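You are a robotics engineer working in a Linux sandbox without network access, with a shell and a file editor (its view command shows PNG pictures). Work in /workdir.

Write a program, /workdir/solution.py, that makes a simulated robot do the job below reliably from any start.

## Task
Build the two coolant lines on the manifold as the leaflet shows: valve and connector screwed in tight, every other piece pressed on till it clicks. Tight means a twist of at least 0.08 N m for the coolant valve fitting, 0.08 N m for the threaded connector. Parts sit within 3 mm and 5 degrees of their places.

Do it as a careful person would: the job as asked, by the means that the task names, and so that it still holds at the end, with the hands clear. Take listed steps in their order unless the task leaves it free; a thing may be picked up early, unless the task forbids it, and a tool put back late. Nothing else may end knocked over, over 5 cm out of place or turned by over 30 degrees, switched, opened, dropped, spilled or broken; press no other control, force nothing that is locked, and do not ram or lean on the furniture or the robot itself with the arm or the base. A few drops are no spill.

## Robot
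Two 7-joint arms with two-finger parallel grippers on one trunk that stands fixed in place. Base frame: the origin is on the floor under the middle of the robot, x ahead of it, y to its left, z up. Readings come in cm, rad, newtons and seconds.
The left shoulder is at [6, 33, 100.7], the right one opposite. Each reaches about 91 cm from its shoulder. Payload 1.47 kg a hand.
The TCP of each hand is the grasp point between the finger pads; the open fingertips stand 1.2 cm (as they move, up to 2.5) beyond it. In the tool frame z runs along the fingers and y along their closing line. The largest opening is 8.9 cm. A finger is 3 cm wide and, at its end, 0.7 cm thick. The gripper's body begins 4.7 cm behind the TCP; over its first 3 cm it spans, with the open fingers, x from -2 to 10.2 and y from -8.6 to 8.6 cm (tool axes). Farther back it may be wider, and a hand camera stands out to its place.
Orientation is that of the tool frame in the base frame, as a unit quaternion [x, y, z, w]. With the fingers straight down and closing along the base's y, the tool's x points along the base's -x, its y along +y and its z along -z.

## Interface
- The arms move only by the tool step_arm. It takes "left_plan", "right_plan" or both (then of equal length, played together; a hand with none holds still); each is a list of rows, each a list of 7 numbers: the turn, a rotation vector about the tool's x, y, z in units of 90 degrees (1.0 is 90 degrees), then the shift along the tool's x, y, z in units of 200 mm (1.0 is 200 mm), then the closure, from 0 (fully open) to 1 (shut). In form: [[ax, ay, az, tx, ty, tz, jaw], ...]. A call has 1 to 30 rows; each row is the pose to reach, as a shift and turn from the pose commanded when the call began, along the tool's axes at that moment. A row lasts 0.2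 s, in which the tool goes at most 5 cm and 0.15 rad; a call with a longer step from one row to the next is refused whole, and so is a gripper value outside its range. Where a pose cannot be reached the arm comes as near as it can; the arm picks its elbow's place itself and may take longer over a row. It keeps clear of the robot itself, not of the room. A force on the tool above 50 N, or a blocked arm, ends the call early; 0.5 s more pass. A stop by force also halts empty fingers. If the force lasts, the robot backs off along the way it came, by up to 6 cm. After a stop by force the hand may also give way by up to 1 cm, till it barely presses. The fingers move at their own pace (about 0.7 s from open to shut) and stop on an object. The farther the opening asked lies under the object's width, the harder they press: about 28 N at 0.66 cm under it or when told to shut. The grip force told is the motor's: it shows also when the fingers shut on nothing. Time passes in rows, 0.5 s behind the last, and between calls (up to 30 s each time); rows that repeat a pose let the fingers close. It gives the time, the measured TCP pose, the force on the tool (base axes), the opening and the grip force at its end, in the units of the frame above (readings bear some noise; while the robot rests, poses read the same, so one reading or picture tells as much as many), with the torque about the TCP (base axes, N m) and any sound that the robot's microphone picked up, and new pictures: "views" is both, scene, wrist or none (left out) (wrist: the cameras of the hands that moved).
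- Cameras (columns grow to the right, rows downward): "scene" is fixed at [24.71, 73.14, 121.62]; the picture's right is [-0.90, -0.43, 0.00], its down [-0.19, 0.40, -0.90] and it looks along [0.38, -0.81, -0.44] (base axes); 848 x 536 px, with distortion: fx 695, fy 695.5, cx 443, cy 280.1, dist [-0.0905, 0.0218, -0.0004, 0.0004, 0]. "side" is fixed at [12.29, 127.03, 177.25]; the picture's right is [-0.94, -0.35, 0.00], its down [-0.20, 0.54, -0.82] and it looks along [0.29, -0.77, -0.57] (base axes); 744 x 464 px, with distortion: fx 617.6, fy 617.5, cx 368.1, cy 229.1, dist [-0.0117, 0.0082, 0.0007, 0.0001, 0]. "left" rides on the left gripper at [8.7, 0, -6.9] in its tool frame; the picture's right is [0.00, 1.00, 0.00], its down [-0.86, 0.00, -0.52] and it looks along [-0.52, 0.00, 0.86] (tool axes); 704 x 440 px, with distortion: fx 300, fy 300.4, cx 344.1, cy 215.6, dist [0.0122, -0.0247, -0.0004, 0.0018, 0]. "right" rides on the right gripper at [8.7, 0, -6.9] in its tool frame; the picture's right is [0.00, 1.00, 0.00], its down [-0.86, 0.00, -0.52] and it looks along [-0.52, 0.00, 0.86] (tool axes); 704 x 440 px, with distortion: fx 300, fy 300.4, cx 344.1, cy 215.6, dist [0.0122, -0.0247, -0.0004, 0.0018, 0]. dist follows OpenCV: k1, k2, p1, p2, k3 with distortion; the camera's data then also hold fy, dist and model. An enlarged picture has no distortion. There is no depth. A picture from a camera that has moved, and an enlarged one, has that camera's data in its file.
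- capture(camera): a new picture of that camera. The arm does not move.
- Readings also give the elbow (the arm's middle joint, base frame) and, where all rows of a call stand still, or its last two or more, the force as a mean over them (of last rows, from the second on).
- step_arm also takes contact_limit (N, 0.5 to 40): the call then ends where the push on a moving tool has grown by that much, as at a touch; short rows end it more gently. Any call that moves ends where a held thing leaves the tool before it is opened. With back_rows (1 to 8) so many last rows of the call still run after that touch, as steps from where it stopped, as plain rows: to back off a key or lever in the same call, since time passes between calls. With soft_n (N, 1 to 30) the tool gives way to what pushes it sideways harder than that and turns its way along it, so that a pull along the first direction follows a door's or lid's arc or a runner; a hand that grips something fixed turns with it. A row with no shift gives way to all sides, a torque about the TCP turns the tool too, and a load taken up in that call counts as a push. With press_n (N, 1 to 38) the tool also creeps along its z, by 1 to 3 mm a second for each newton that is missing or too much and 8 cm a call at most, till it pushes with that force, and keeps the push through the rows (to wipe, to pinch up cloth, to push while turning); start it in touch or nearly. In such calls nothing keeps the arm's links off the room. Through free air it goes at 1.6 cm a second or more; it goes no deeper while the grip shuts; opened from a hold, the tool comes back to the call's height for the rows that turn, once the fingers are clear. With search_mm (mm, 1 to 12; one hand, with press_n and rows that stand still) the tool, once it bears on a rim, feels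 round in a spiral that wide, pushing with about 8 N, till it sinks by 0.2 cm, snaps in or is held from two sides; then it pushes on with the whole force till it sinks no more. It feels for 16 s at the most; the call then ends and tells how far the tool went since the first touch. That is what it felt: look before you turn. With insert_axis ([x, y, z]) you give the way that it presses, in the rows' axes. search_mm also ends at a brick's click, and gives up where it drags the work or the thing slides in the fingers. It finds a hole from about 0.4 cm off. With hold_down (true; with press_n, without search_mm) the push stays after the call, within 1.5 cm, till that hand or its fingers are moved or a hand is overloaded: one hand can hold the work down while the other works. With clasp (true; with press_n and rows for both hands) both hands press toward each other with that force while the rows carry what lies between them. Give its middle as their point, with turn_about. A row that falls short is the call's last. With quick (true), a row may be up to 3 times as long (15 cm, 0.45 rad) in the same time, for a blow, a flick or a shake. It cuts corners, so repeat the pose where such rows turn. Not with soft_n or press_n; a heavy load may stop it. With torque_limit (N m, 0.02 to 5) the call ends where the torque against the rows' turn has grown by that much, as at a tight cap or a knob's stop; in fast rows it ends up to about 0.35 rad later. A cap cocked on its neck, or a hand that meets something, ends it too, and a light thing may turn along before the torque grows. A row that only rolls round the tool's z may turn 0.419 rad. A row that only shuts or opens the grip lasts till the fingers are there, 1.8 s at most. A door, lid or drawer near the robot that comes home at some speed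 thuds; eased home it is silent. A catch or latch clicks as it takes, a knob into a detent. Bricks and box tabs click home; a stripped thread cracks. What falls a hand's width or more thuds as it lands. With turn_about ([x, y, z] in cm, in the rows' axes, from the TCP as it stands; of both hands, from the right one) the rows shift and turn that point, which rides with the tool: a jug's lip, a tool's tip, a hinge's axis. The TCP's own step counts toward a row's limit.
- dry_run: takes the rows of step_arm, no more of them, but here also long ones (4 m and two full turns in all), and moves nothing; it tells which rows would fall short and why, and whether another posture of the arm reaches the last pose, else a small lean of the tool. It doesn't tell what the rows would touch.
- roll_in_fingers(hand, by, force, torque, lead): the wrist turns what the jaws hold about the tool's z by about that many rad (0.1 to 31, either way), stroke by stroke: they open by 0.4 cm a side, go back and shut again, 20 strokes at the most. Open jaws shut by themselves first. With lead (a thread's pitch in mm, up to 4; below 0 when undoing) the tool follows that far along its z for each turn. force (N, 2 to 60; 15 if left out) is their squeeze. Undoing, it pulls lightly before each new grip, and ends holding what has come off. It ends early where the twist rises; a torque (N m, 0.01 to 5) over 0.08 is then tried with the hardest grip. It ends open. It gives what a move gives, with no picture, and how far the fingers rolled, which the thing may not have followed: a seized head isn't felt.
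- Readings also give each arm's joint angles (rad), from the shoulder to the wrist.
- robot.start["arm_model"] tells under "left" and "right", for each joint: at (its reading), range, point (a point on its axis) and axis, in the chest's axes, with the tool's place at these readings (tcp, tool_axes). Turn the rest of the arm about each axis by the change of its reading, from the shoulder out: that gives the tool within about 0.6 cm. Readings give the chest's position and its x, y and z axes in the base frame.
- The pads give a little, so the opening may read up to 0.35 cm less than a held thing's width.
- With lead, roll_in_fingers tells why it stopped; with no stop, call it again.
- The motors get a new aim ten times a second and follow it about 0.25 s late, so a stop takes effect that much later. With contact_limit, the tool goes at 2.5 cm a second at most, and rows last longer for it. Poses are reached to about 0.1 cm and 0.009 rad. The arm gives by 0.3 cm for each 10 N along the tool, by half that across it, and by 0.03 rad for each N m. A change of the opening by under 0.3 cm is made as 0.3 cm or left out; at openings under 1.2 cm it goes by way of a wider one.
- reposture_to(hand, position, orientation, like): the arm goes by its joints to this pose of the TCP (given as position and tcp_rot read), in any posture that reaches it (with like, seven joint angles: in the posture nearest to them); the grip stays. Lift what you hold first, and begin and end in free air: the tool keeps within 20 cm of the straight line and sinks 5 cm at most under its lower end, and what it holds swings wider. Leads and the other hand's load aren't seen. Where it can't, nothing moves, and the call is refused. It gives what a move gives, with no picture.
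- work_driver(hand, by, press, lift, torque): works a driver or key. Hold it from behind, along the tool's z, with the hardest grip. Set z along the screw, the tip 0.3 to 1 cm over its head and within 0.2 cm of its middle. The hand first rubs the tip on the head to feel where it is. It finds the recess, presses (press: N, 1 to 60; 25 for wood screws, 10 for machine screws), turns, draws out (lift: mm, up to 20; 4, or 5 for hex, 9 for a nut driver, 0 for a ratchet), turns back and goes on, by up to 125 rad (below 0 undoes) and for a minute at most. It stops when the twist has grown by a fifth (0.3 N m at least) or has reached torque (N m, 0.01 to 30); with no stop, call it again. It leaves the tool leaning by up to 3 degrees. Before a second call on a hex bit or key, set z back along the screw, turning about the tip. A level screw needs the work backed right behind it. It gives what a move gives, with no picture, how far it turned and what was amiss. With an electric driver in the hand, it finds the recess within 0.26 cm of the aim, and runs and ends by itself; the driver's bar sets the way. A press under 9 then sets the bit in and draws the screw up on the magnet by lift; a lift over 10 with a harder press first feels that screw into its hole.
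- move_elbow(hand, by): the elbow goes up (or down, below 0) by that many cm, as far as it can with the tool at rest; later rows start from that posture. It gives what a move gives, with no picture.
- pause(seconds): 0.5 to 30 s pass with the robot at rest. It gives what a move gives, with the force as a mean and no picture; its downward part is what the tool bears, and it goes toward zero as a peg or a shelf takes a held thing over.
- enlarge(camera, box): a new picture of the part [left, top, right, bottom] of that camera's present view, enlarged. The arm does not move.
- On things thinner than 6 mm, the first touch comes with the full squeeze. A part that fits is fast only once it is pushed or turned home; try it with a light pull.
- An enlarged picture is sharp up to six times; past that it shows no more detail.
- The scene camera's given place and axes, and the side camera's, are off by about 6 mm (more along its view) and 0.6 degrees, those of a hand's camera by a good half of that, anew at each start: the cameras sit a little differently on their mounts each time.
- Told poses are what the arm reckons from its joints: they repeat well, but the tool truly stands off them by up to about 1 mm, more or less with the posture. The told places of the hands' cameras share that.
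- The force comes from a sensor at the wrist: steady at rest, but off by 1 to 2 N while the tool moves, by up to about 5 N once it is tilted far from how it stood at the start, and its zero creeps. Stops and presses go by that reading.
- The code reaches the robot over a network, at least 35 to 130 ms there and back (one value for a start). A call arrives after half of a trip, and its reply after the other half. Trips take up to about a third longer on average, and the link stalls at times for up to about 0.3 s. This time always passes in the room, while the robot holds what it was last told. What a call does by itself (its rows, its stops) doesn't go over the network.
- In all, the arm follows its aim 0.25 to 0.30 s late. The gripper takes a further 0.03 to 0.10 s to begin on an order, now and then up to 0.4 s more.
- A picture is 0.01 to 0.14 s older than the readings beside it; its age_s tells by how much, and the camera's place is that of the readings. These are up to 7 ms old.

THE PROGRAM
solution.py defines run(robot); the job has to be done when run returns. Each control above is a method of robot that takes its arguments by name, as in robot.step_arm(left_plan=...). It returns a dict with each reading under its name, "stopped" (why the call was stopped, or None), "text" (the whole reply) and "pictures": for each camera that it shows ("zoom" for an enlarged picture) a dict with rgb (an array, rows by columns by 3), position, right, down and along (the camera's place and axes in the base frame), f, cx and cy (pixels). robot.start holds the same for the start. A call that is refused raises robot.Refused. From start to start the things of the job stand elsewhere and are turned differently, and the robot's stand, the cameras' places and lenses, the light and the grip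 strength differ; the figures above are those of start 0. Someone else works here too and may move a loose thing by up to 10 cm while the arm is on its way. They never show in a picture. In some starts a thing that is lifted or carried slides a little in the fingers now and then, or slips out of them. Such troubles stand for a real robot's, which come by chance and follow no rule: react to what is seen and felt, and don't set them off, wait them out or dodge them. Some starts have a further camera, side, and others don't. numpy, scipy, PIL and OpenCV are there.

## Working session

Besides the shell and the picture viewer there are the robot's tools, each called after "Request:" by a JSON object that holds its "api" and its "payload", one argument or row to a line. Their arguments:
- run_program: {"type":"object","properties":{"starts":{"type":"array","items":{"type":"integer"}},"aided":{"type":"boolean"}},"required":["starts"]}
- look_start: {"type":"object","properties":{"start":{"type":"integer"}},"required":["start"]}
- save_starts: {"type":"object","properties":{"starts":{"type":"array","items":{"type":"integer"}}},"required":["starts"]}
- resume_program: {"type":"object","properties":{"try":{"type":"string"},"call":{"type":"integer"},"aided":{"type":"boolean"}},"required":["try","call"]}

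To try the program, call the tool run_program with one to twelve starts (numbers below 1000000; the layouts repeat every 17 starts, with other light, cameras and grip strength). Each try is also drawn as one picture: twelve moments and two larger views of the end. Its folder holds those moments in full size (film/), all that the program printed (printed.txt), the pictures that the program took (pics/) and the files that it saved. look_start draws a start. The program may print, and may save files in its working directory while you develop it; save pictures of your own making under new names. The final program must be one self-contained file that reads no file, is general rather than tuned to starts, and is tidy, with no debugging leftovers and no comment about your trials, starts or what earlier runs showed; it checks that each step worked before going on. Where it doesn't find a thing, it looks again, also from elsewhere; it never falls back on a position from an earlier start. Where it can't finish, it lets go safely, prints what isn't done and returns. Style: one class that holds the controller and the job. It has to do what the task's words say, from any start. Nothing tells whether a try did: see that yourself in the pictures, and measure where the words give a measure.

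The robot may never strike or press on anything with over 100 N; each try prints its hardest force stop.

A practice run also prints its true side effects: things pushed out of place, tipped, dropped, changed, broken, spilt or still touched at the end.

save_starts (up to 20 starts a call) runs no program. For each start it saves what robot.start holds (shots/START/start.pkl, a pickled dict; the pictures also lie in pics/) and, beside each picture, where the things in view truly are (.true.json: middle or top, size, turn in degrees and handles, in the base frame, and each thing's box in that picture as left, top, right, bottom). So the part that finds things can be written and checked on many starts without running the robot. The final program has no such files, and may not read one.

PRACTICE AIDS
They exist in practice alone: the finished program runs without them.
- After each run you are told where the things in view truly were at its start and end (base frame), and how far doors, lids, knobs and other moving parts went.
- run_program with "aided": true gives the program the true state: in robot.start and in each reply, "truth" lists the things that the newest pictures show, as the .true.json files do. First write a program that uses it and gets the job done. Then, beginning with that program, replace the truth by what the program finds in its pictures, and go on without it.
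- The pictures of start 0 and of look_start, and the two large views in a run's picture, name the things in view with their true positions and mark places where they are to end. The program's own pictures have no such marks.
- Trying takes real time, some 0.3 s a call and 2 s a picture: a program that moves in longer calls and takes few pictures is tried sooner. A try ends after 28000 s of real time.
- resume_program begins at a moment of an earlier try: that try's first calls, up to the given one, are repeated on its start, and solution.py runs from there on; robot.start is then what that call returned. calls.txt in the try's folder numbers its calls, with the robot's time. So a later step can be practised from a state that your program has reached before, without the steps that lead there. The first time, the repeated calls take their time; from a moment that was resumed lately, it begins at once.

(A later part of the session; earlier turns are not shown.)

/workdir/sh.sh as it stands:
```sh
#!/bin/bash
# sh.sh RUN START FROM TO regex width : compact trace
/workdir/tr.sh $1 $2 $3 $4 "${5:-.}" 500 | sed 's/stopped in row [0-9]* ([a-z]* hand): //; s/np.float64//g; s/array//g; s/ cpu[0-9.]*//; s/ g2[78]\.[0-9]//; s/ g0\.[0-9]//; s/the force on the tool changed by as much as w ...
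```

```bash
cd /workdir && cat src/f_grasp.py && cat src/e_map.py
```

```text
# ---------------------------------------------------------------- ways to hold a part

PLAY, TIP_GAP = 0.35, 0.15
TILTS = np.radians([0, 10, -10, 20, -20, 30, -30, 42, -42, 55, -55])


@lru_cache(maxsize=None)
def finger_sweep(width):
    """Points on the outside of the room that the fingers need to close on this width, in the tool frame."""
    inner, tip = width / 2, fingertip(width)
    outer = inner + PLAY + PAD_THICK
    pad = box_points((-PAD_HALF, inner, tip - PAD_LENGTH), (PAD_HALF, outer, tip), 0.55)
    pad = pad[(abs(pad[:, 0]) == PAD_HALF) | (pad[:, 2] == tip) | (pad[:, 1] == outer) & (pad[:, 2] > tip - 1.2)]
    backing = box_points((-0.9, outer + 0.55, tip - PAD_LENGTH), (0.9, outer + 0.55, tip - 0.9), 0.65)
    return np.vstack([pad, backing, pad * [1, -1, 1], backing * [1, -1, 1]])


def pad_depth(points, tip):
    """How far points in the tool frame lie inside the edge of the pads."""
    return np.minimum(PAD_HALF - abs(points[..., 0]), PAD_LENGTH / 2 - abs(points[..., 2] - tip + PAD_LENGTH / 2))


def closing_lines(part, for_fitting):
    """Lines along which the fingers may close on a part, each with the width and where the two pads may touch."""
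    shape, turn = part.shape, part.frame[:3, :3]
    level = np.arctan2(-turn[2, 0], turn[2, 1])
    around = [X] if shape.wide else rot_z(level + np.radians(np.arange(0, 180, 15))) @ X

    def across(line, spots, points):
        low, high = (points @ line).min(), (points @ line).max()
        spots = facing = spots + line * ((low + high) / 2 - spots.mean(0) @ line)
        if shape is VALVE and 2.45 < high - low < 4.5:
            facing = HANDLE[abs(HANDLE @ line) > abs(HANDLE @ line).max() - 0.02]
        return Record(line=line, width=high - low, spots=spots, facing=facing)

    band = shape.skin[(shape.skin[:, 2] > shape.waist[0, 2] - 0.1) & (shape.skin[:, 2] < shape.waist[-1, 2] + 0.1)]
    lines = [across(line, shape.waist, band) for line in around]
    if not for_fitting:
        for line, (point, width) in product(around, shape.nips):
            spots = np.array([point], float)
            lines.append(Record(line=line, width=width, spots=spots, facing=spots))
        if shape is not BRANCH:
            line = unit(turn[:, 2] * [1, 1, 0]) @ turn if abs(turn[2, 2]) < 0.35 else Z
            lines.append(across(line, lathe([(shape.height / 2, 0.25)], 8), shape.skin))
    return [entry for entry in lines if abs(turn[2] @ entry.line) < 0.55]


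def pinches_along(part, entry, terrain):
    """Tool poses that close along one line with the fingers as deep as the terrain lets them go, and their merit."""
    line, spots = part.frame[:3, :3] @ entry.line, carry(part.frame, entry.spots)
    down = unit(line * line[2] - Z)
    level = np.cross(line, down)
    width = round(entry.width, 1)
    tip, sweep = fingertip(width), finger_sweep(width)
    turns = np.concatenate([np.stack([level, line, down], -1) @ rot_y(TILTS) @ rot_z(flip) for flip in (0.0, np.pi)])
    reach = np.ptp(spots @ level) / 2 + 1.3
    sideways = np.linspace(-reach, reach, 2 * int(reach / 0.3) + 1)[:, None, None] * level
    tools = pose(turns, spots.mean(0) + sideways - (tip - 1.3) * turns[:, :, 2]).reshape(-1, 4, 4)
    points = carry(tools, sweep)
    for _ in range(1 if abs(line[2]) < 0.02 else 3):
        rise = np.clip(TIP_GAP - headroom(terrain.fingers[1], points), 0, 3)[:, None] * down / down[2]
        tools, points = shifted(tools, rise), points + rise[:, None]
    depths, facing = (pad_depth(carry(inverse(tools) @ part.frame, touch), tip) for touch in (entry.spots, entry.facing))
    depths = np.minimum(depths, facing.max(1, keepdims=True))
    keep = (depths.max(1) > 0.28) & (headroom(terrain.fingers[1], points) > 0.1)
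    tools, points, depths = tools[keep], points[keep], depths[keep]
    own = carry(inverse(tools) @ part.frame, part.shape.skin[::4])
    beside = abs(own[..., 1]) - entry.width / 2
    in_the_way = (abs(own[..., 0]) < PAD_HALF + 0.25) & (own[..., 2] < tip + 0.1) & (beside > 0.03) & (beside < 1.8)
    keep = (~in_the_way.any(1) & (own[..., 2].min(1) > -4)
            & (headroom(terrain.hand, carry(tools, hand_points(round(width + 1, 1))[1])) > 0.6))
    tools, points, depths = tools[keep], points[keep], depths[keep]
    spare = sum(extra * (headroom(terrain.fingers[i], points) > 0.05) for i, extra in ((2, 0.2), (3, 0.3)))
    heights = np.where(depths > 0.12, entry.spots[:, 2], np.nan)
    span = np.nan_to_num(np.fmax.reduce(heights, 1) - np.fmin.reduce(heights, 1))
    merit = 2.5 * np.minimum(depths.max(1), 0.7) + 0.4 * np.minimum(span, 1.8) + 1.4 * spare - 1.2 * abs(line[2])
    return [Record(tool=tool, width=entry.width, opening=min(WIDEST, entry.width + 2 * PLAY + room), down=down,
                   depth=depth, merit=value + 0.4 * (tool[:3, 2] @ down - 1))
            for tool, room, depth, value in zip(tools, spare, depths.max(1), merit)]


def pinches(part, terrain, for_fitting):
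    return [pinch for entry in closing_lines(part, for_fitting) for pinch in pinches_along(part, entry, terrain)]


def slides(part, heights):
    """Shifts by which a part can slide over a map, each with the part as it would then lie."""
    low, skin = -spread(-heights, 0.5), carry(part.frame, part.shape.skin[::3])
    least = min(0, headroom(low, skin)) - 0.25
    for heading, distance in product(np.radians(np.arange(0, 360, 22.5)), (2.5, 5.0, 8.0)):
        shift = distance * rot_z(heading) @ X
        path = skin + np.linspace(0, 1, 14)[:, None, None] * shift
        if headroom(low, path).min() > least and low[cells_of(path[-1].mean(0) + 2.5 * unit(shift))] >= 0:
            yield shift, Record(shape=part.shape, frame=shifted(part.frame, shift - max(0, headroom(heights, path[-1])) * Z))


def room_around(part, heights):
    """How far, on the whole, a lying part is from steps in a map."""
    skin = carry(part.frame, part.shape.skin)
    level = abs(heights - heights[cells_of(skin.mean(0))]) < 0.3
    return np.minimum(cv2.distanceTransform(level.astype(np.uint8), cv2.DIST_L2, 5)[cells_of(skin)] * CELL, 3).mean()


def pushing_tools(part, shift, terrain, with_part):
    """Tool poses from which the shut fingertips push a part along by a shift, each with its merit."""
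    fingers, body = hand_points(0.0)
    skin, path = carry(part.frame, part.shape.skin), np.linspace(0, 1, 10)[:, None, None, None] * (shift + 0.5 * unit(shift))
    tips = skin.mean(0) * [1, 1, 0] - np.arange(0.5, part.shape.radius + 3, 0.25)[:, None] * unit(shift)
    found = []
    for spin, lean in product(np.radians([0, 90, 180, 270]), (0 * X, 0.4 * X, -0.4 * X, 0.4 * Y, -0.4 * Y, -0.7 * Y)):
        turn = rot(lean) @ rot_z(np.arctan2(shift[1], shift[0]) + spin) @ TOOL_DOWN
        tools = pose(turn, tips - fingertip(0) * turn[:, 2])
        rise = TIP_GAP - headroom(terrain.fingers[1], carry(tools, fingers[::2]) + path).min(0)
        tools = shifted(tools, np.maximum(rise, TIP_GAP)[:, None] * Z)
        own = carry(inverse(tools), skin[::3] - 0.7 * unit(shift))
        bite = np.minimum(np.minimum(PAD_HALF - abs(own[..., 0]), PAD_THICK - abs(own[..., 1]) + 0.3), fingertip(0) - own[..., 2])
        clear = ((headroom(with_part.fingers[1], carry(tools, fingers)) > 0.1) & (bite.max(1) > 0.25)
                 & (headroom(terrain.hand, carry(tools, body) + path).min(0) > 0.5))
        found += [(tool, -0.5 * length(lean) - 0.5 * up) for tool, up in zip(tools[clear][:1], rise[clear])]
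    return found


def upright_tools(step, held, width, terrain, in_advance=False):
    """Tool poses that put a held part (its pose in the tool frame) on its place, each with its room to spare.

    A plan made in advance needs wider margins, as the part never sits in the fingers quite as planned.
    """
    turns = np.radians([0, 180] if step.shape.wide else np.arange(0, 360, 15))
    foot = step.frame if step.below else shifted(step.frame, (THREAD_DEPTH - LEAD_IN) * Z)
    tools = foot @ pose(rot_z(turns)) @ inverse(held)
    tools = tools[tools[:, 0, 2] > (-0.1 if in_advance else -0.3)]
    fingers, body = carry(tools, finger_sweep(round(width, 1))), carry(tools, hand_points(round(width + 1, 1))[1])
    finger_room, body_room = headroom(terrain.fingers[0], fingers), headroom(terrain.hand, body)
    least = np.minimum(finger_room, fingers[..., 2].min(1) - foot[2, 3] + 0.75)
    if step.shape is FLAT_NOZZLE:  # The pads slide past the bead below, which is no wider than the foot that they hold.
        least = finger_room = np.full(len(tools), 0.8)
    if in_advance:
        clear = (least > 0.35) & (body_room > 0.7)
    else:
        clear = (least > 0.1) & (headroom(terrain.fingers[3], body) > 0.2)
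    spare = np.clip(body_room, -1, 2) / 4 + 0.5 * np.clip(finger_room, 0, 0.8)
    return list(zip(tools[clear], spare[clear]))


def free_spots(heights, shape):
    """Level places on the bench or a board with room all round for a part and the fingers, the roomiest first."""
    spots = []
    for level in (0.0, BOARD_TOP):
        room = cv2.distanceTransform((abs(heights - level) < 0.1).astype(np.uint8), cv2.DIST_L2, 5) * CELL
        merit = (np.minimum(room - shape.radius, 3) + 0.4 * np.minimum(length(FLOOR * [1, 0.8, 0]), 14)
                 - 0.3 * np.maximum(0, abs(BACK - 2) - 6) - 0.2 * np.maximum(0, BESIDE - 20))
        merit[room < max(0.75 * shape.radius, 2.3)] = -np.inf
        for _ in range(6):
            cell = np.unravel_index(merit.argmax(), merit.shape)
            if np.isfinite(merit[cell]):
                spots.append((merit[cell], FLOOR[cell] + level * Z))
            merit[length(FLOOR - FLOOR[cell]) < 4] = -np.inf
    return [spot for _, spot in sorted(spots, key=lambda entry: -entry[0])]


def laid_down(shape, spot, heading, held):
    """The pose of a held part lying at a spot, rolled so that the tool points down as far as it can."""
    turns = lying(shape, heading) @ rot_z(np.radians([0, 180] if shape.wide else np.arange(0, 360, 5)))
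    turn = turns[(turns @ held[:3, :3].T)[:, 2, 2].argmin()]
    middle = spot - ((shape.skin - shape.middle) @ turn[2]).min() * Z
    return pose(turn, middle - turn @ shape.middle)


def laying_tools(shape, places, held, width, terrain, highest):
    """Tool poses that leave a held part at most this high over one of these places, each with its merit."""
    tools = []
    for rank, (spot, heading) in enumerate(places):
        tool = laid_down(shape, spot, heading, held) @ inverse(held)
        drop = max(0, TIP_GAP - headroom(terrain.fingers[2], carry(tool, finger_sweep(round(width, 1)))),
                   0.6 - headroom(terrain.hand, carry(tool, hand_points(round(width + 1, 1))[1])))
        if drop < highest:
            tools.append((shifted(tool, drop * Z), -0.1 * rank - 2 * drop))
    return tools


# ---------------------------------------------------------------- the height map of the bench

CELL = 0.2
CORNER = np.array([-30.0, -56.0])
FLOOR = np.stack(np.meshgrid(np.arange(-30, 40, CELL), np.arange(-56, 56, CELL), [0.0], indexing="ij"), -1)[:, :, 0]
BACK, BESIDE = FLOOR[..., 0], abs(FLOOR[..., 1])
FINGER_MARGINS = (0.0, 0.2, 0.4, 0.7)
LEAFLET_SLOPE = 2.7
BOARD_TOP, BOARD_LIGHT = 1.0, (32, 118)
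TALLEST, VOID = 10.5, -50.0
MANIFOLD_BOXES = (((-BASE_HALF[0], -BASE_HALF[1], 0), (*BASE_HALF, BASE_TOP)),
                  ((-BLOCK_HALF[0], -BLOCK_HALF[1], 0), (*BLOCK_HALF, BLOCK_TOP)),
                  ((0, -0.9, 0), (INLET_REACH, 0.9, BLOCK_TOP)))


def disc(radius):
    ticks = np.arange(-int(radius + 0.01), int(radius + 0.01) + 1)
    return (np.hypot(*np.meshgrid(ticks, ticks)) <= radius + 0.3).astype(np.uint8)


def spread(heights, radius):
    return cv2.dilate(heights.astype(np.float32), disc(radius / CELL))


def cells_of(points):
    cells = np.clip(((points[..., :2] - CORNER) / CELL + 0.5).astype(int), 0, np.array(BACK.shape) - 1)
    return cells[..., 0], cells[..., 1]


def headroom(heights, points):
    """The least height of each set of points over a map."""
    return (points[..., 2] - heights[cells_of(points)]).min(-1)


def flattened(view, image, level):
    """An image as it falls on a level plane, in the cells of the map."""
    cells = np.array([[0, CELL, CORNER[0]], [CELL, 0, CORNER[1]], [0, 0, level], [0, 0, 1]])
    lens = np.array([[view.focal, 0, view.centre[0]], [0, view.focal, view.centre[1]], [0, 0, 1]])
    return cv2.warpPerspective(image.astype(np.float32), lens @ view.to_camera[:3] @ cells, BACK.shape[::-1],
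                               flags=cv2.INTER_LINEAR | cv2.WARP_INVERSE_MAP)


def share_of(views, masks, level):
    """For each cell, the share of the views that see it in which it falls on their mask."""
    return (sum(flattened(view, mask & view.open, level) for view, mask in zip(views, masks))
            / (sum(flattened(view, view.open, level) for view in views) + 0.05))


def patches_of(mask):
    count, labels = cv2.connectedComponents(mask.astype(np.uint8))
    return [labels == label for label in range(1, count)]


def opened(mask, radius):
    return cv2.morphologyEx(mask.astype(np.uint8), cv2.MORPH_OPEN, disc(radius / CELL)) > 0


def bench_ends(views, bench):
    """How far the bench is seen to reach to the right and to the left."""
    along = np.arange(-90.0, 90.0)
    strip = carry(bench, np.stack(np.meshgrid(np.arange(-9.0, 20.0), along, [0.0]), -1)[:, :, 0])
    seen = np.max([sample(view, is_bench(view.soft) & view.open, strip) for view in views], 0)
    along = along[(seen > 0.9).sum(1) >= 3]
    return np.array([along.min(), along.max()])


def unmapped_bench():
    """What is assumed of a bench not yet looked at: low things all over it, and a leaflet at the back."""
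    return np.where(BACK < -16, VOID, np.maximum(np.where(BESIDE < 26, 6, TALLEST), (BACK - 14) * LEAFLET_SLOPE))


def find_boards(views, area):
    """The cells that flat dark boards cover."""
    dark = share_of(views, [is_grey(view.soft, *BOARD_LIGHT) for view in views], BOARD_TOP) > 0.65
    boards = np.zeros(BACK.shape, np.uint8)
    for patch in patches_of(opened(dark & area, 0.6)):
        box = cv2.minAreaRect(np.argwhere(patch)[:, ::-1].astype(np.float32))
        if patch.sum() * CELL ** 2 > 60 and patch.sum() > 0.6 * np.prod(box[1]):
            corners = cv2.boxPoints((box[0], np.add(box[1], 1), box[2]))
            cv2.fillConvexPoly(boards, np.round(corners * 16).astype(np.int32), 1, shift=4)
    return boards > 0


def covered(view, parts):
    """The pixels that parts cover in a view."""
    image = np.zeros(view.open.shape, np.uint8)
    for part in parts:
        points = carry(part.frame, part.shape.points)
        if carry(view.to_camera, points)[:, 2].min() > 3:
            image |= silhouette(part.shape, project(view, points), image.shape)
            if part.shape is VALVE:
                handle = project(view, carry(part.frame, HANDLE))
                cv2.fillConvexPoly(image, cv2.convexHull(handle.astype(np.int32)), 1)
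    return image


def carve(views, base, boards, parts):
    """For each cell, the level above which the views see past it to the bench, a board or the manifold."""
    floors = []
    for view in views:
        pixels = np.stack(np.indices(view.open.shape)[::-1], -1)
        on_board = spread(boards, 0.4)[cells_of(on_level(view, pixels, BOARD_TOP))] > 0
        light = np.minimum(view.soft.mean(-1), 255)
        even = abs(light / (cv2.medianBlur(light.astype(np.uint8), 31) + 1.0) - 1) < 0.15
        floor = (even & (is_bench(view.soft) | on_board & is_grey(view.soft, *BOARD_LIGHT))).astype(np.uint8)
        floor = cv2.morphologyEx(cv2.morphologyEx(floor, cv2.MORPH_OPEN, disc(2)), cv2.MORPH_CLOSE, disc(2))
        for low, high in MANIFOLD_BOXES:
            corners = box_points(np.subtract(low, 0.25), np.add(high, 0.25), 20)
            if carry(view.to_camera, corners)[:, 2].min() > 3:
                cv2.fillConvexPoly(floor, cv2.convexHull(project(view, corners).astype(np.int32)), 1)
        floors.append(floor & view.open)
    plastic = [cv2.dilate(covered(view, parts), disc(6)) for view in views]
    heights, below = base.copy(), 0.0
    for level in [*np.arange(0.25, 3.1, 0.25), *np.arange(3.5, TALLEST + 0.1, 0.7)]:
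        past = np.max([flattened(view, floor, below) for view, floor in zip(views, floors)], 0) > 0.5
        borne = below <= heights + 0.8 * (heights > 0)
        heights[borne & ~past & (share_of(views, plastic, below) < 0.45) & (level > base)] = level
        below = level
    things = np.where(heights > base + 0.3, heights, 0).astype(np.float32)
    return np.maximum(base, cv2.morphologyEx(things, cv2.MORPH_OPEN, disc(1)))


def cut_to_labels(views, heights, area):
    """Lowers the boxes in a map to the level at which the views agree on their white labels."""
    white = [is_grey(cv2.dilate(view.soft, disc(2)), 115, 500) for view in views]
    levels = np.arange(2.5, 8, 0.5)
    shares = np.array([share_of(views, white, level) for level in levels])
    for patch in patches_of(opened(area & (heights > 3), 2.5)):
        best = np.argmax((shares[:, patch] ** 4).sum(1) / (shares[:, patch].sum(1) + 1))
        box = spread(opened(patch & (shares[best] > 0.8), 1.0), 5.0) > 0
        heights = np.where(box, np.minimum(heights, levels[best] + 0.4), heights)
    return heights


def free_depth(views):
    """Where the bench's front edge lies and, all along the bench, where the things at its back begin."""
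    bare = opened(np.max([flattened(view, is_bench(view.soft) & view.open, 0) for view in views], 0) > 0.5, 0.6)
    front = BACK[np.argmax((bare & (BESIDE < 30)).sum(1) * CELL > 20), 0]
    reach = np.where(bare & (BACK < 20), BACK, 12).max(0, keepdims=True).astype(np.float32)
    return front, cv2.erode(cv2.morphologyEx(reach, cv2.MORPH_CLOSE, np.ones((1, 45))), np.ones((1, 15)))


def map_ground(views, front, back, parts):
    """The heights of the bare bench, boards and manifold, and of all that stands there besides the parts."""
    area = (BACK > front) & (BACK < back)
    boards = find_boards(views, area)
    base = boards * BOARD_TOP
    for low, high in MANIFOLD_BOXES:
        base[((FLOOR[..., :2] > np.subtract(low[:2], 0.05)) & (FLOOR[..., :2] < np.add(high[:2], 0.05))).all(-1)] = high[2]
    heights = cut_to_labels(views, carve(views, base, boards, parts), area)
    heights = np.where(BACK > back - 0.3, np.maximum(base, 1 + (BACK - back) * LEAFLET_SLOPE), heights)
    heights = np.where(BACK < front + 0.7, np.where(BACK < front - 0.5, VOID, base), heights)
    return heights.astype(np.float32)


def with_parts(ground, parts):
    heights = ground.astype(np.float32)
    for part in parts:
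        points = carry(part.frame, part.shape.skin)
        np.maximum.at(heights, cells_of(points), points[:, 2])
    return heights


def make_terrain(heights):
    """A height map, widened by the margins that fingers, hand and arm keep."""
    coarse = cv2.dilate(spread(heights, 0.5)[2::5, 2::5], disc(ARM_RADIUS / CELL / 5))
    return Record(fingers=[spread(heights, margin) for margin in FINGER_MARGINS], hand=spread(heights, 1.2),
                  passing=spread(heights, 2.2), arm=coarse.repeat(5, 0).repeat(5, 1))
```

```bash
cd /workdir && ls runs | tail -20 && cat tr.sh && for r in 045 047 048 049 050 051 052; do f=$(ls -d runs/${r}_start*|head -1); echo $f; grep -n "> set_on\|search_mm\|!!" $f/trace.txt | cut -c1-150; done
```

```text
043_start7
043_start8
043_start9
044_start10
044_start11
044_start12
044_start13
044_start14
044_start15
044_start16
044_start8
045_start2
045_start3
046_start2
047_start2
048_start2
049_start2
050_start2
051_start2
052_start2
#!/bin/bash
# tr.sh run start from to [filter]
awk -F'[][]' -v a=$3 -v b=$4 '$2>=a && $2<=b' /workdir/runs/$(printf %03d $1)_start$2/trace.txt | grep -v 'w8.8\|> close_views\|> check_hold' | sed "s/'contact_limit': /cl/; s/    step/ s/; s/  */ /g; s/\[ /[/g; s/ \]/]/g" | grep -E "${5:-.}" | cut -c1-${6:-200}
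runs/045_start2
170:[233] > set_on valve
179:[242]    step l {'press_n': 8, 'search_mm': 4} p[-1.39  4.24  6.98] F[-2.39 -6.51  9.5 ] Tz-0.17 w3.17 g27.8 the left tool went since the first to
318:[390] > set_on connector
391:[469] > set_on short hose
453:[534] > set_on branch
462:[545]    step l {'press_n': 8, 'search_mm': 4} p[-1.84 -3.62 13.36] F[ 0.32 -7.9   8.1 ] Tz-0.23 w5.45 g26.8 the left tool went since the first to
501:[588] > set_on round nozzle
510:[597]    step r {'press_n': 8, 'search_mm': 4} p[-2.08 -5.83 13.9 ] F[-3.9  -0.61  9.3 ] Tz-0.26 w1.95 g27.8 the right tool went since the first t
571:[654] > set_on round nozzle
579:[663]    step r {'press_n': 8, 'search_mm': 4} p[-1.86 -1.96 14.05] F[-0.   1.7  7.2] Tz-0.37 w1.95 g28.4 the right tool went since the first touc
613:[697] > set_on long hose
678:[765] > set_on flat nozzle
689:[776]    step l {'press_n': 8, 'search_mm': 4} p[-1.82  3.57 16.62] F[-2.   1.1  7.9] Tz-0.05 w1.85 g27.8 the left tool went since the first touch
704:[791] !! Setback: the flat nozzle does not stand in its place.
731:[837] !! Setback: the flat nozzle is not to be found.
769:[899] !! Setback: the flat nozzle is not to be found.
772:[902] !! Not done: flat nozzle
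runs/047_start2
1:[534] > set_on branch
10:[545]    step l {'press_n': 8, 'search_mm': 4} p[-2.12 -4.02 13.32] F[ 0.6 -0.9  9. ] Tz-0.14 w5.45 g27.1 the left tool went since the first touch:
76:[615] > set_on round nozzle
86:[625]    step r {'press_n': 8, 'search_mm': 4} p[-1.88 -6.24 14.07] F[-1.2  1.8  3.5] Tz-0.23 w2.05 g27.8 the right tool went since the first touch
runs/048_start2
1:[534] > set_on branch
99:[632] > set_on round nozzle
118:[651]    step r {'press_n': 8, 'search_mm': 4} p[-2.11 -5.75 14.  ] F[-0.5 -0.2  8.1] Tz-0.35 w2.01 g28.1 the right tool went since the first touc
180:[708] > set_on round nozzle
199:[727]    step r {'press_n': 8, 'search_mm': 4} p[-1.89 -1.82 13.99] F[2.6 0.4 7.5] Tz-0.3 w1.95 g27.4 the right tool went since the first touch: [
238:[765] > set_on long hose
runs/049_start2
1:[632] > set_on round nozzle
runs/050_start2
1:[644] > set_on round nozzle
runs/051_start2
20:[766] > set_on flat nozzle
runs/052_start2
19:[765] > set_on flat nozzle
```

```bash
cd /workdir && ./sh.sh 45 2 233 246 . 170; echo; ./sh.sh 45 2 390 402 . 150; echo; ./sh.sh 48 2 534 580 . 130 | sed 's/ q\[.*//'; echo;  ./sh.sh 48 2 765 800 . 130| sed 's/ q\[.*//'
```

```text
[233] < check_hold axis[1. 0. -0.01] x[-0.01 -0.29 -0.96] foot[-3.71 0.49 1.53]
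[233] > set_on valve
[235] go l n24 p[-1.27 4.4 9.9] q[1.42 1.47 -0.84 2.08 0.71 -1.1 0.8] dq0.01
[236] elbow 3.3 moved0.06 q[1.28 1.34 -0.69 2.05 0.68 -1.21 0.62] dq0.02
[237] s l {cl8} p[-1.28 4.44 9.3] F[0.2 0.4 0.5] Tz-0.04 w3.14 aim-p[-0.06 -0.02 0.03] n2 q[1.27 1.35 -0.68 2.04 0.69 -1.22 0.61]
[238] < check_hold axis[1. 0. -0.01] x[-0.01 -0.29 -0.96] foot[-3.71 0.49 1.53]
[239] s l {cl8} p[-1.3 4.4 8.73] F[-0.3 0.4 0.9] Tz-0.02 w3.14 aim-p[-0.04 0.02 -0.1] n3 q[1.27 1.38 -0.68 2.02 0.7 -1.22 0.61]
[240] s l {cl8} p[-1.4 4.39 8.13] F[-0.5 0.4 0.5] Tz-0.03 w3.14 aim-p[0.06 0.03 0.] n4 q[1.27 1.39 -0.67 2.01 0.71 -1.22 0.6]
[241] s l {cl4} p[-1.33 4.25 7.08] F[-0.3 -0.6 1.9] Tz-0.07 w3.14 TOUCH aim-p[0. 0. 0.] n17 q[1.26 1.42 -0.66 1.98 0.72 -1.22 0.6]
[242] s l {'press_n': 8, 'search_mm': 4} p[-1.39 4.24 6.98] F[-2.39 -6.51 9.5] Tz-0.17 w3.17 the left tool went since the first touch: [-0.06, -0.04, -0.08] aim-p[0. 0. 0
[243] s l p[-1.39 4.24 6.98] F[-2.58 -6.71 9.5] Tz-0.13 w3.14 aim-p[-0. 0. 0.] n2 q[1.24 1.43 -0.61 1.92 0.81 -1.23 0.54]
[244] s l p[-1.4 4.23 6.98] F[-0.49 -3.8 3.6] Tz-0.11 w3.14 aim-p[-0.09 -0.35 0.45] n4 q[1.24 1.43 -0.61 1.92 0.81 -1.23 0.53]
[245] s l p[-1.39 4.23 6.99] F[-0.69 -2.6 3.3] Tz-0.05 w3.17 aim-p[-0.1 -0.56 0.6] n3 q[1.24 1.42 -0.61 1.93 0.81 -1.23 0.53]
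[246] s l p[-1.4 4.23 7.] F[0.4 -1.1 -1.2] Tz-0.03 w3.14 aim-p[-0.1 -0.71 0.73] n3 q[1.24 1.42 -0.61 1.93 0.81 -1.22 0.53]

[390] < check_hold axis[0.98 -0. -0.18] x[0.01 -1. 0.08] foot[-2.45 0. 2.24]
[390] > set_on connector
[393] go r n30 p[-1.79 -3.73 8.87] q[0.45 1.11 0.38 1.92 0.58 -1.45 -0.36] dq0.00
[394] elbow 1.2 moved0.01 q[0.63 1.06 0.17 1.94 0.66 -1.36 -0.2] dq0.50
[395] s r {cl8} p[-1.76 -3.71 8.44] F[-0.1 0.7 -0.6] Tz-0.13 w2.21 aim-p[0.01 -0.03 -0.03] n2 q[0.63 1.07 0.16 1.93 0.66 -1.36 -0.2]
[396] < check_hold axis[0.98 -0. -0.18] x[0.01 -1. 0.08] foot[-2.45 0. 2.24]
[397] s r {cl8} p[-1.68 -3.79 7.68] F[-0.2 0.5 -0.3] Tz-0.1 w2.21 aim-p[-0.07 0.05 0.03] n3 q[0.63 1.1 0.16 1.92 0.66 -1.37 -0.2]
[398] s r {cl8} p[-1.75 -3.72 7.16] F[-0. 1. -0.2] Tz-0.16 w2.21 aim-p[0. -0.02 0.05] n3 q[0.64 1.11 0.16 1.91 0.66 -1.37 -0.19]
[399] s r {cl4} p[-1.78 -3.81 6.02] F[0.4 0.7 0.1] Tz-0.18 w2.21 TOUCH aim-p[0. 0. 0.] n16 q[0.64 1.15 0.15 1.89 0.64 -1.38 -0.17]
[400] s r p[-1.78 -3.81 6.02] F[0.2 0.9 -0.2] Tz-0.14 w3.04 aim-p[0. 0. 0.] n2 q[0.64 1.15 0.15 1.89 0.64 -1.38 -0.17]
[401] s r {cl8} p[-1.81 -3.74 10.33] F[-0.1 0.6 -0.5] Tz-0.1 w3.04 aim-p[0.03 -0.07 0.01] n4 q[0.63 1.01 0.17 1.98 0.66 -1.35 -0.21]
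[401] > examine connector

[534] > set_on branch
[538] go l n48 p[-1.66 -3.55 16.18]
[539] elbow 6.6 moved0.12
[540] s l {cl8} p[-1.69 -3.63 15.66] F[-0. 0.9 0.8] Tz-0.13 w5.48 aim-p[0.05 0.03 -0.01] n2
[541] < check_hold axis[1. 0. 0.08] x[0. -1. 0.] foot[-4.47 -0. 1.27]
[542] s l {cl8} p[-1.59 -3.56 15.] F[-0.2 0.4 0.8] Tz-0.06 w5.48 aim-p[-0.05 -0.04 -0.05] n3
[543] s l {cl8} p[-1.68 -3.65 14.39] F[0.1 0.6 0.9] Tz-0.09 w5.48 aim-p[0.04 0.05 0.06] n4
[544] s l {cl4} p[-1.72 -3.71 13.76] F[-0.4 -0.2 0.8] Tz-0.09 w5.48 TOUCH aim-p[0. 0. 0.] n16
[545] s l p[-1.72 -3.72 13.75] F[-0.7 -1.1 3.1] Tz-0.13 w5.48 aim-p[-0.02 -0.03 -0.14] n3
[546] s l p[-1.72 -3.73 13.54] F[-0.4 -0.4 3.4] Tz-0.08 w5.48 aim-p[-0.06 -0.11 -0.08] n3
[547] s l p[-1.72 -3.74 13.53] F[0.3 0.3 4.3] Tz-0.1 w5.48 aim-p[-0.09 -0.15 -0.22] n3
[548] s l p[-1.68 -3.74 13.51] F[-0.4 -0. 5.4] Tz-0.11 w5.48 aim-p[-0.12 -0.16 -0.35] n3
[549] s l p[-1.67 -3.74 13.49] F[0.1 0.7 7.1] Tz-0.12 w5.48 aim-p[-0.15 -0.19 -0.46] n3
[550] s l p[-1.64 -3.75 13.48] F[-0.1 0.7 8.2] Tz-0.1 w5.48 aim-p[-0.18 -0.18 -0.49] n2
[551] s l p[-1.64 -3.75 13.48] F[-0. 0.6 7.9] Tz-0.09 w5.48 aim-p[-0.19 -0.17 -0.47] n2
[552] s l p[-1.64 -3.75 13.47] F[-0. 0.9 7.8] Tz-0.14 w5.48 aim-p[-0.2 -0.17 -0.46] n2
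[553] s l p[-1.63 -3.75 13.47] F[0.2 0.8 8.] Tz-0.13 w5.48 aim-p[-0.21 -0.16 -0.47] n2
[554] s l p[-1.65 -3.73 13.47] F[1. -0.3 7.5] Tz-0.13 w5.48 aim-p[-0.19 -0.17 -0.46] n2
[555] s l p[-1.61 -3.72 13.51] F[0.81 -2.4 1.7] Tz-0.13 w5.48 aim-p[-0.04 -0.01 -0.04] n3
[556] s l p[-1.6 -3.74 13.53] F[0.2 -0.6 1.5] Tz-0.11 w5.48 aim-p[-0.01 -0.14 -0.02] n2
[557] s l p[-1.6 -3.74 13.52] F[-0. 0.8 0.9] Tz-0.11 w6.34 aim-p[0. 0. 0.01] n2
[558] s l {cl8} p[-1.56 -3.69 16.6] F[-0.1 0.6 0.9] Tz-0.09 w6.34 aim-p[-0.04 -0.05 0.] n4
[558] > carry_out branch
[558] > examine branch
[564] go l n64 p[-0.5 -4.17 18.94]
[568] go l n29 p[-7.88 -2.5 11.53]
[569] < examine branch {'score': 0.774, 'aside': 0.032, 'high': 0.153, 'tilt': 0.006, 'twist': -0.051, 'askew': 0.051}
[569] > press_on branch
[571] go l n25 p[-0.04 -3.65 16.14]
[572] s l p[-0.07 -3.68 16.12] F[0.3 -0.4 -0.5] Tz0.0 w2.48 aim-p[0.07 0.08 -0.01] n2
[573] s l {cl8} p[-0.07 -3.68 16.12] F[0.2 -0.3 -0.5] Tz-0.01 w2.48 aim-p[0.07 0.08 0.04] n2
[574] s l {cl8} p[0.06 -3.62 13.09] F[0.4 -0.2 -0.3] Tz0.01 w2.48 aim-p[-0.06 0.02 0.02] n12
[575] s l p[0.04 -3.61 13.1] F[-0.9 0.2 -0.5] Tz0.0 w1.12 aim-p[0.02 -0.01 -0.01] n2
[576] s l p[0.01 -3.59 13.11] F[-0.3 0.4 -0.3] Tz0.0 w1.12 aim-p[0.03 -0.02 -0.01] n2
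[577] s l p[0.01 -3.61 13.08] F[-2.2 1.6 5.1] Tz0.0 w1.12 aim-p[0.03 0. -0.38] n5
[578] s l p[0.03 -3.62 13.06] F[-5.21 2.59 9.5] Tz-0.01 w1.12 aim-p[0.01 0.03 -0.76] n6
[579] s l p[0.01 -3.61 13.04] F[-5.01 2.79 14.1] Tz-0.01 w1.12 aim-p[0.01 0.05 -1.14] n6
[580] s l p[0.01 -3.59 12.96] F[-8.81 4.68 19.3] Tz-0.01 w1.12 heard: snap heard: snap aim-p[0.01 0.05 -1.46] n6

[765] < check_hold axis[-0.94 -0. -0.34] x[0.03 1. -0.09] foot[2.8 0. 2.97]
[765] > set_on long hose
[768] go r n34 p[-1.43 4.67 13.9]
[769] elbow -0.6 moved0.10
[770] s r {cl8} p[-1.46 4.61 13.32] F[0.2 1.9 -0.3] Tz-0.24 w2.01 aim-p[-0.05 0.06 0.01] n2
[771] < check_hold axis[-0.94 -0. -0.34] x[0.03 1. -0.09] foot[2.8 0. 2.97]
[772] s r {cl8} p[-1.55 4.7 12.64] F[-0. 2. -0.4] Tz-0.24 w2.01 aim-p[0.04 -0.03 -0.01] n3
[773] s r {cl8} p[-1.48 4.61 12.14] F[-0. 2. -0.4] Tz-0.25 w2.01 aim-p[-0.03 0.06 -0.01] n4
[774] s r {cl4} p[-1.52 4.65 11.07] F[-0.1 1.7 0.2] Tz-0.23 w2.01 TOUCH aim-p[0. 0. 0.] n17
[775] s r p[-1.52 4.65 11.06] F[-0.6 1.5 2.2] Tz-0.22 w2.01 aim-p[-0. -0.02 -0.14] n3
[776] s r p[-1.52 4.66 11.05] F[-1.7 0.6 5.6] Tz-0.27 w2.01 aim-p[-0.03 -0.05 -0.28] n3
[777] s r p[-1.52 4.65 11.06] F[-0. 2. 0.6] Tz-0.23 w2.01 aim-p[-0. 0.01 -0.01] n2
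[778] s r p[-1.45 4.72 11.07] F[-0.2 1.7 -0.4] Tz-0.2 w2.87 aim-p[-0.07 -0.07 -0.01] n2
[779] s r {cl8} p[-1.48 4.77 18.89] F[-0.3 1.8 -0.5] Tz-0.21 w2.87 aim-p[0.03 -0.05 0.06] n7
[779] > examine long hose
[781] go r n5 p[-0.46 4.01 19.08]
[785] go r n28 p[-7.83 2.34 11.46]
[786] < examine long hose {'score': 0.793, 'aside': 0.05, 'high': 0.224, 'tilt': 0.004, 'twist': -0.0, 'askew': 0.004}
[786] > press_on long hose
[788] go r n23 p[-0. 3.6 19.38]
[789] s r p[0.02 3.6 19.34] F[-0. 1.2 0.1] Tz0.0 w2.81 aim-p[-0.02 -0. -0.01] n2
[790] s r {cl8} p[-0. 3.6 17.81] F[0.1 1.1 0.2] Tz0.0 w2.81 aim-p[0. -0. 0.02] n3
[791] s r {cl8} p[0.02 3.64 16.37] F[-0.1 1.2 0.5] Tz0.0 w2.81 aim-p[-0.02 -0.04 -0.04] n6
[792] s r p[0.02 3.64 16.38] F[-0.1 1.2 1.] Tz0.0 w1.49 aim-p[0. 0. -0.01] n2
[793] s r p[0.02 3.64 16.38] F[-0.2 1.4 0.9] Tz0.0 w1.49 aim-p[0. 0. 0.] n2
[794] s r p[0.06 3.66 16.37] F[-0.8 0.7 5.7] Tz0.01 w1.49 aim-p[-0.04 -0.02 -0.39] n6
[795] s r p[0.1 3.65 16.38] F[-0.7 0.8 9.6] Tz0.0 w1.49 aim-p[-0.12 -0.03 -0.8] n6
[796] s r p[0.14 3.67 16.37] F[-0.7 0.4 13.9] Tz0.0 w1.49 aim-p[-0.24 -0.06 -1.19] n6
[797] s r p[0.13 3.74 16.36] F[-0.2 0.3 17.4] Tz0.0 w1.49 aim-p[-0.35 -0.16 -1.58] n6
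[798] s r p[0.04 3.64 16.25] F[-0.8 0.3 20.8] Tz-0.02 w1.49 heard: snap heard: snap aim-p[-0.37 -0.16 -1.87] n6
[799] s r p[0.03 3.58 16.24] F[0.1 1.3 0.8] Tz-0.02 w1.49 aim-p[0.01 0.06 0.01] n6
[800] s r p[0.03 3.58 16.24] F[0.1 1. 0.5] Tz-0.02 w1.49 aim-p[0. 0. 0.] n2
```

```bash
cd /workdir && ./sh.sh 49 2 632 690 . 120 | sed 's/ q\[.*//' | head -60; echo;  ./sh.sh 52 2 765 800 . 120| sed 's/ q\[.*//' | head -40
```

```text
[632] > set_on round nozzle
[633] s r p[-13.48 -8.5 10.95] F[-0.3 1. -0.9] Tz-0.16 w0.0 g22.8 aim-p[15.79 -1.73 8.79] n12

[765] < check_hold axis[1. -0. 0.09] x[0. -1. 0.] foot[0.58 -0. 1.55]
[765] > set_on flat nozzle
[767] go l n24 p[-1.41 3.56 18.32]
[768] elbow -1.7 moved0.02
[769] s l {cl8} p[-1.44 3.56 15.79] F[-0.7 0.5 0.6] Tz-0.06 w2.05 aim-p[-0.04 0.04 -0.01] n3
[770] < check_hold axis[1. -0. 0.09] x[0. -1. 0.] foot[0.58 -0. 1.55]
[771] s l {cl8} p[-1.48 3.64 15.11] F[-0.9 0.4 0.7] Tz-0.05 w2.05 aim-p[-0. -0.04 -0.03] n3
[772] s l {cl8} p[-1.49 3.56 14.63] F[-0.6 -0.3 2.5] Tz-0.08 w2.05 aim-p[0.01 0.04 -0.05] n4
[773] s l {cl4} p[-1.51 3.49 14.12] F[-0.4 -0.8 0.2] Tz-0.08 w2.05 TOUCH aim-p[0. 0. 0.] n17
[774] s l p[-1.46 3.49 14.15] F[-1.8 -1.1 1.1] Tz-0.1 w2.05 aim-p[-0.04 -0.02 -0.16] n3
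[775] s l p[-1.48 3.5 14.02] F[-1.2 -1. 2.7] Tz-0.07 w2.05 aim-p[-0.07 -0.06 -0.16] n3
[776] s l p[-1.5 3.5 13.94] F[-1.2 -0.2 3.1] Tz-0.09 w2.05 aim-p[-0.07 -0.09 -0.21] n3
[777] s l p[-1.51 3.5 13.89] F[-0.9 -0.5 4.5] Tz-0.04 w2.05 aim-p[-0.09 -0.09 -0.29] n3
[778] s l p[-1.53 3.5 13.84] F[0.6 -0.7 5.4] Tz-0.09 w2.05 aim-p[-0.08 -0.09 -0.37] n3
[779] s l p[-1.48 3.49 13.79] F[-2.3 0.19 7.6] Tz-0.08 w2.05 aim-p[-0.08 -0.1 -0.45] n3
[780] s l p[-1.52 3.5 13.79] F[0.2 -0.2 7.6] Tz-0.1 w2.05 aim-p[-0.11 -0.09 -0.58] n3
[781] s l p[-1.51 3.5 13.75] F[-0.3 -0.2 9.8] Tz-0.07 w2.05 aim-p[-0.09 -0.09 -0.67] n3
[782] s l p[-1.51 3.5 13.7] F[-0.9 -0.1 11.3] Tz-0.06 w2.05 aim-p[-0.08 -0.08 -0.75] n3
[783] s l p[-1.51 3.49 13.66] F[-0.9 -0.4 10.4] Tz-0.02 w2.05 aim-p[-0.08 -0.07 -0.71] n21
[784] s l p[-1.49 3.47 13.66] F[-1.5 0.5 12.] Tz-0.04 w2.05 aim-p[-0.11 -0.06 -0.84] n3
[785] s l p[-1.5 3.49 13.61] F[-0.7 -0.3 11.5] Tz-0.02 w2.05 aim-p[-0.1 -0.08 -0.79] n21
[786] s l p[-1.49 3.49 13.61] F[-1.3 -0.1 13.] Tz-0.07 w2.01 aim-p[-0.11 -0.08 -0.92] n3
[787] s l p[-1.5 3.49 13.58] F[-1.1 -0.2 14.4] Tz-0.06 w2.01 aim-p[-0.13 -0.07 -1.02] n3
[788] s l p[-1.49 3.48 13.54] F[-2.1 0.1 17.] Tz-0.07 w2.01 aim-p[-0.16 -0.05 -1.11] n3
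[789] s l p[-1.48 3.5 13.52] F[-1.2 -0.8 18.6] Tz-0.08 w2.01 aim-p[-0.23 -0.06 -1.22] n3
[790] s l p[-1.47 3.47 13.49] F[-1.4 0.8 20.2] Tz-0.05 w2.01 aim-p[-0.26 -0.05 -1.32] n3
[791] s l p[-1.46 3.49 13.42] F[-0.4 -0. 19.8] Tz-0.09 w2.01 aim-p[-0.31 -0.02 -1.38] n3
[792] s l p[-1.52 3.49 13.19] F[0.1 -0.6 18.] Tz-0.05 w2.01 heard: snap heard: snap aim-p[-0.24 -0.01 -1.28] n3
[793] s l p[-1.51 3.5 13.18] F[0.7 -2. 0.4] Tz-0.07 w2.01 aim-p[-0.01 -0.01 0.01] n5
[794] s l p[-1.5 3.55 13.29] F[-0.9 0.5 0.7] Tz-0.07 w4.32 aim-p[-0.01 -0.05 -0.11] n2
[795] s l {cl8} p[-1.46 3.67 21.11] F[-0.8 0.4 0.5] Tz-0.05 w4.32 aim-p[-0.04 -0.12 -0.13] n7
[796] s l {cl8} p[-1.51 3.52 20.98] F[-0.9 0.6 0.8] Tz-0.07 w4.32 aim-p[0.01 0.03 -0.] n2
[796] > examine flat nozzle
[798] go l n10 p[-8.01 3.96 16.14]
```

```bash
cd /workdir && for s in 2 3; do grep -n "> tighten\|> turn_valve_on\|< examine" runs/045_start$s/trace.txt | cut -c1-150 | head -14; done; ./sh.sh 45 2 410 450 . 120 | sed 's/ q\[.*//; s/ aim-p.*//' | head -60
```

```text
191:[255] < examine valve {'score': 0.563, 'aside': 0.064, 'high': 0.459, 'tilt': 0.016, 'twist': -2.069} cpu0.5
210:[276] < examine valve {'score': 0.624, 'aside': 0.005, 'high': 0.46, 'tilt': 0.005, 'twist': -0.057} cpu0.6
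228:[294] < examine valve {'score': 0.481, 'aside': 0.035, 'high': 0.434, 'tilt': 0.004, 'twist': 0.254} cpu0.5
242:[307] > tighten valve
271:[338] < examine valve {'score': 0.461, 'aside': 0.062, 'high': 0.042, 'tilt': 0.015, 'twist': 0.073} cpu0.5
272:[338] > turn_valve_on valve
288:[356] < examine valve {'score': 0.722, 'aside': 0.081, 'high': 0.076, 'tilt': 0.02, 'twist': 0.002} cpu0.8
296:[365] < examine valve {'score': 0.714, 'aside': 0.088, 'high': 0.06, 'tilt': 0.02, 'twist': 0.001} cpu0.6
335:[409] < examine connector {'score': 0.721, 'aside': 0.036, 'high': 0.512, 'tilt': 0.013, 'twist': -3.049} cpu0.4
349:[421] > tighten connector
372:[448] < examine connector {'score': 0.713, 'aside': 0.057, 'high': 0.114, 'tilt': 0.012, 'twist': -2.946} cpu0.7
413:[492] < examine short hose {'score': 0.701, 'aside': 0.02, 'high': 0.203, 'tilt': 0.005, 'twist': -2.902} cpu0.7
432:[513] < examine short hose {'score': 0.658, 'aside': 0.02, 'high': 0.125, 'tilt': 0.004, 'twist': -2.911} cpu0.9
481:[569] < examine branch {'score': 0.774, 'aside': 0.041, 'high': 0.009, 'tilt': 0.007, 'twist': 3.095} cpu3.8
142:[197] < examine valve {'score': 0.496, 'aside': 0.034, 'high': 0.547, 'tilt': 0.012, 'twist': -1.32} cpu0.6
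161:[217] < examine valve {'score': 0.49, 'aside': 0.028, 'high': 0.485, 'tilt': 0.006, 'twist': 0.288} cpu0.6
175:[230] > tighten valve
201:[258] < examine valve {'score': 0.583, 'aside': 0.103, 'high': 0.095, 'tilt': 0.005, 'twist': 0.171} cpu0.8
202:[258] > turn_valve_on valve
217:[275] < examine valve {'score': 0.696, 'aside': 0.075, 'high': 0.143, 'tilt': 0.01, 'twist': 0.028} cpu0.6
225:[284] < examine valve {'score': 0.667, 'aside': 0.069, 'high': 0.125, 'tilt': 0.012, 'twist': 0.028} cpu0.5
261:[322] < examine connector {'score': 0.584, 'aside': 0.086, 'high': 0.349, 'tilt': 0.005, 'twist': 3.072} cpu0.4
275:[335] > tighten connector
298:[361] < examine connector {'score': 0.523, 'aside': 0.025, 'high': -0.08, 'tilt': 0.023, 'twist': -3.093} cpu0.4
345:[413] < examine short hose {'score': 0.612, 'aside': 0.108, 'high': 0.054, 'tilt': 0.003, 'twist': 2.992} cpu0.5
366:[435] < examine short hose {'score': 0.665, 'aside': 0.116, 'high': 0.018, 'tilt': 0.005, 'twist': 2.976} cpu0.6
407:[481] < examine branch {'score': 0.743, 'aside': 0.034, 'high': 0.076, 'tilt': 0.003, 'twist': -3.081} cpu0.8
455:[531] < examine round nozzle {'score': 0.725, 'aside': 0.15, 'high': 0.109, 'tilt': 0.108, 'twist': 2.917} cpu0.7
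[410] go r n9 p[-0.04 -3.57 11.]
[411] s r p[-0.01 -3.6 11.04] F[-0.1 0.3 0.2] Tz0.0 w2.77
[412] s r {cl8} p[-0. -3.58 9.47] F[0.2 0.7 0.1] Tz0.0 w2.77
[413] s r {cl8} p[-0.02 -3.63 8.05] F[0.1 0.4 0.5] Tz-0.01 w2.77
[414] s r p[-0. -3.63 8.07] F[0.7 0. 0.5] Tz-0.02 w1.49
[415] s r p[-0. -3.62 8.06] F[-4.3 -2.61 6.5] Tz-0.02 w1.49
[416] s r p[0.01 -3.62 8.04] F[-2.3 -1. 5.4] Tz0.01 w1.49
[417] s r p[-0. -3.61 8.04] F[0.1 0.4 0.2] Tz0.0 w1.49
[418] roll r p[0.03 -3.58 7.65] F[-0. 0.5 0.] Tz0.0 w2.24 fingers rolled: 17.558 strokes: 7 
[419] s r p[0.03 -3.58 7.65] F[0.1 0.6 0.2] Tz-0.03 w1.49
[420] s r p[0.03 -3.58 7.65] F[-0.1 0.3 0.2] Tz0.0 w2.84
[421] s r {cl8} p[0.01 -3.53 11.08] F[0.2 0.5 -0.2] Tz0.0 w2.84
[421] > tighten connector
[423] go r n15 p[0.01 -3.56 11.09]
[424] s r p[0.03 -3.63 11.09] F[0.1 0.2 0.] Tz0.0 w2.84
[425] s r {cl8} p[-0.01 -3.63 8.98] F[0.1 0.5 0.] Tz0.0 w2.84
[426] s r {cl8} p[0.05 -3.6 7.51] F[-0. 0.3 0.2] Tz0.0 w2.84
[427] s r p[0.05 -3.65 7.53] F[0. -1. 0.7] Tz-0.02 w1.49
[428] s r p[0.05 -3.65 7.52] F[1.6 -1.6 0.] Tz0.03 w1.49
[429] s r p[0.06 -3.67 7.53] F[1.7 -1.5 0.2] Tz0.05 w1.49
[430] s r p[0.06 -3.67 7.53] F[2.2 -1.3 0.3] Tz0.07 w1.49
[431] s r p[0.06 -3.67 7.53] F[1.8 -1.7 0.4] Tz0.09 w1.49
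[432] s r p[0.06 -3.67 7.53] F[1.9 -2.2 0.4] Tz0.1 w1.49
[433] s r p[0.06 -3.67 7.53] F[1.6 -2. 0.1] Tz0.06 w1.49
[434] s r p[0.06 -3.68 7.53] F[1.8 -1.9 0.] Tz0.12 w1.49
[435] s r p[0.05 -3.68 7.53] F[1.6 -2. 0.] Tz0.14 w1.49
[436] s r p[0.05 -3.68 7.53] F[0.6 -0.6 0.2] Tz0.08 w1.49
[437] s r p[0.05 -3.68 7.53] F[0.3 0.7 0.1] Tz0.0 w2.84
[438] s r {cl8} p[0.02 -3.66 11.08] F[0.2 0.6 -0.2] Tz-0.01 w2.84
[438] > examine connector
[442] go r n30 p[-0.48 -3.11 12.46]
[446] go r n36 p[-7.1 -2.22 7.77]
[447] elbow 0.9 moved0.03
[448] < examine connector {'score': 0.713, 'aside': 0.057, 'high': 0.114, 'tilt': 0.012, 'twist': -2.946}
[448] > carry_out short hose
[448] > take short hose
[448] fitting_pinch right merit3.16 val3.90 w1.99 d0.81 z[0.13 -0.12 -0.98] axis[0.99 0. -0.16] foot[-1.43 -0. 1.98]
```

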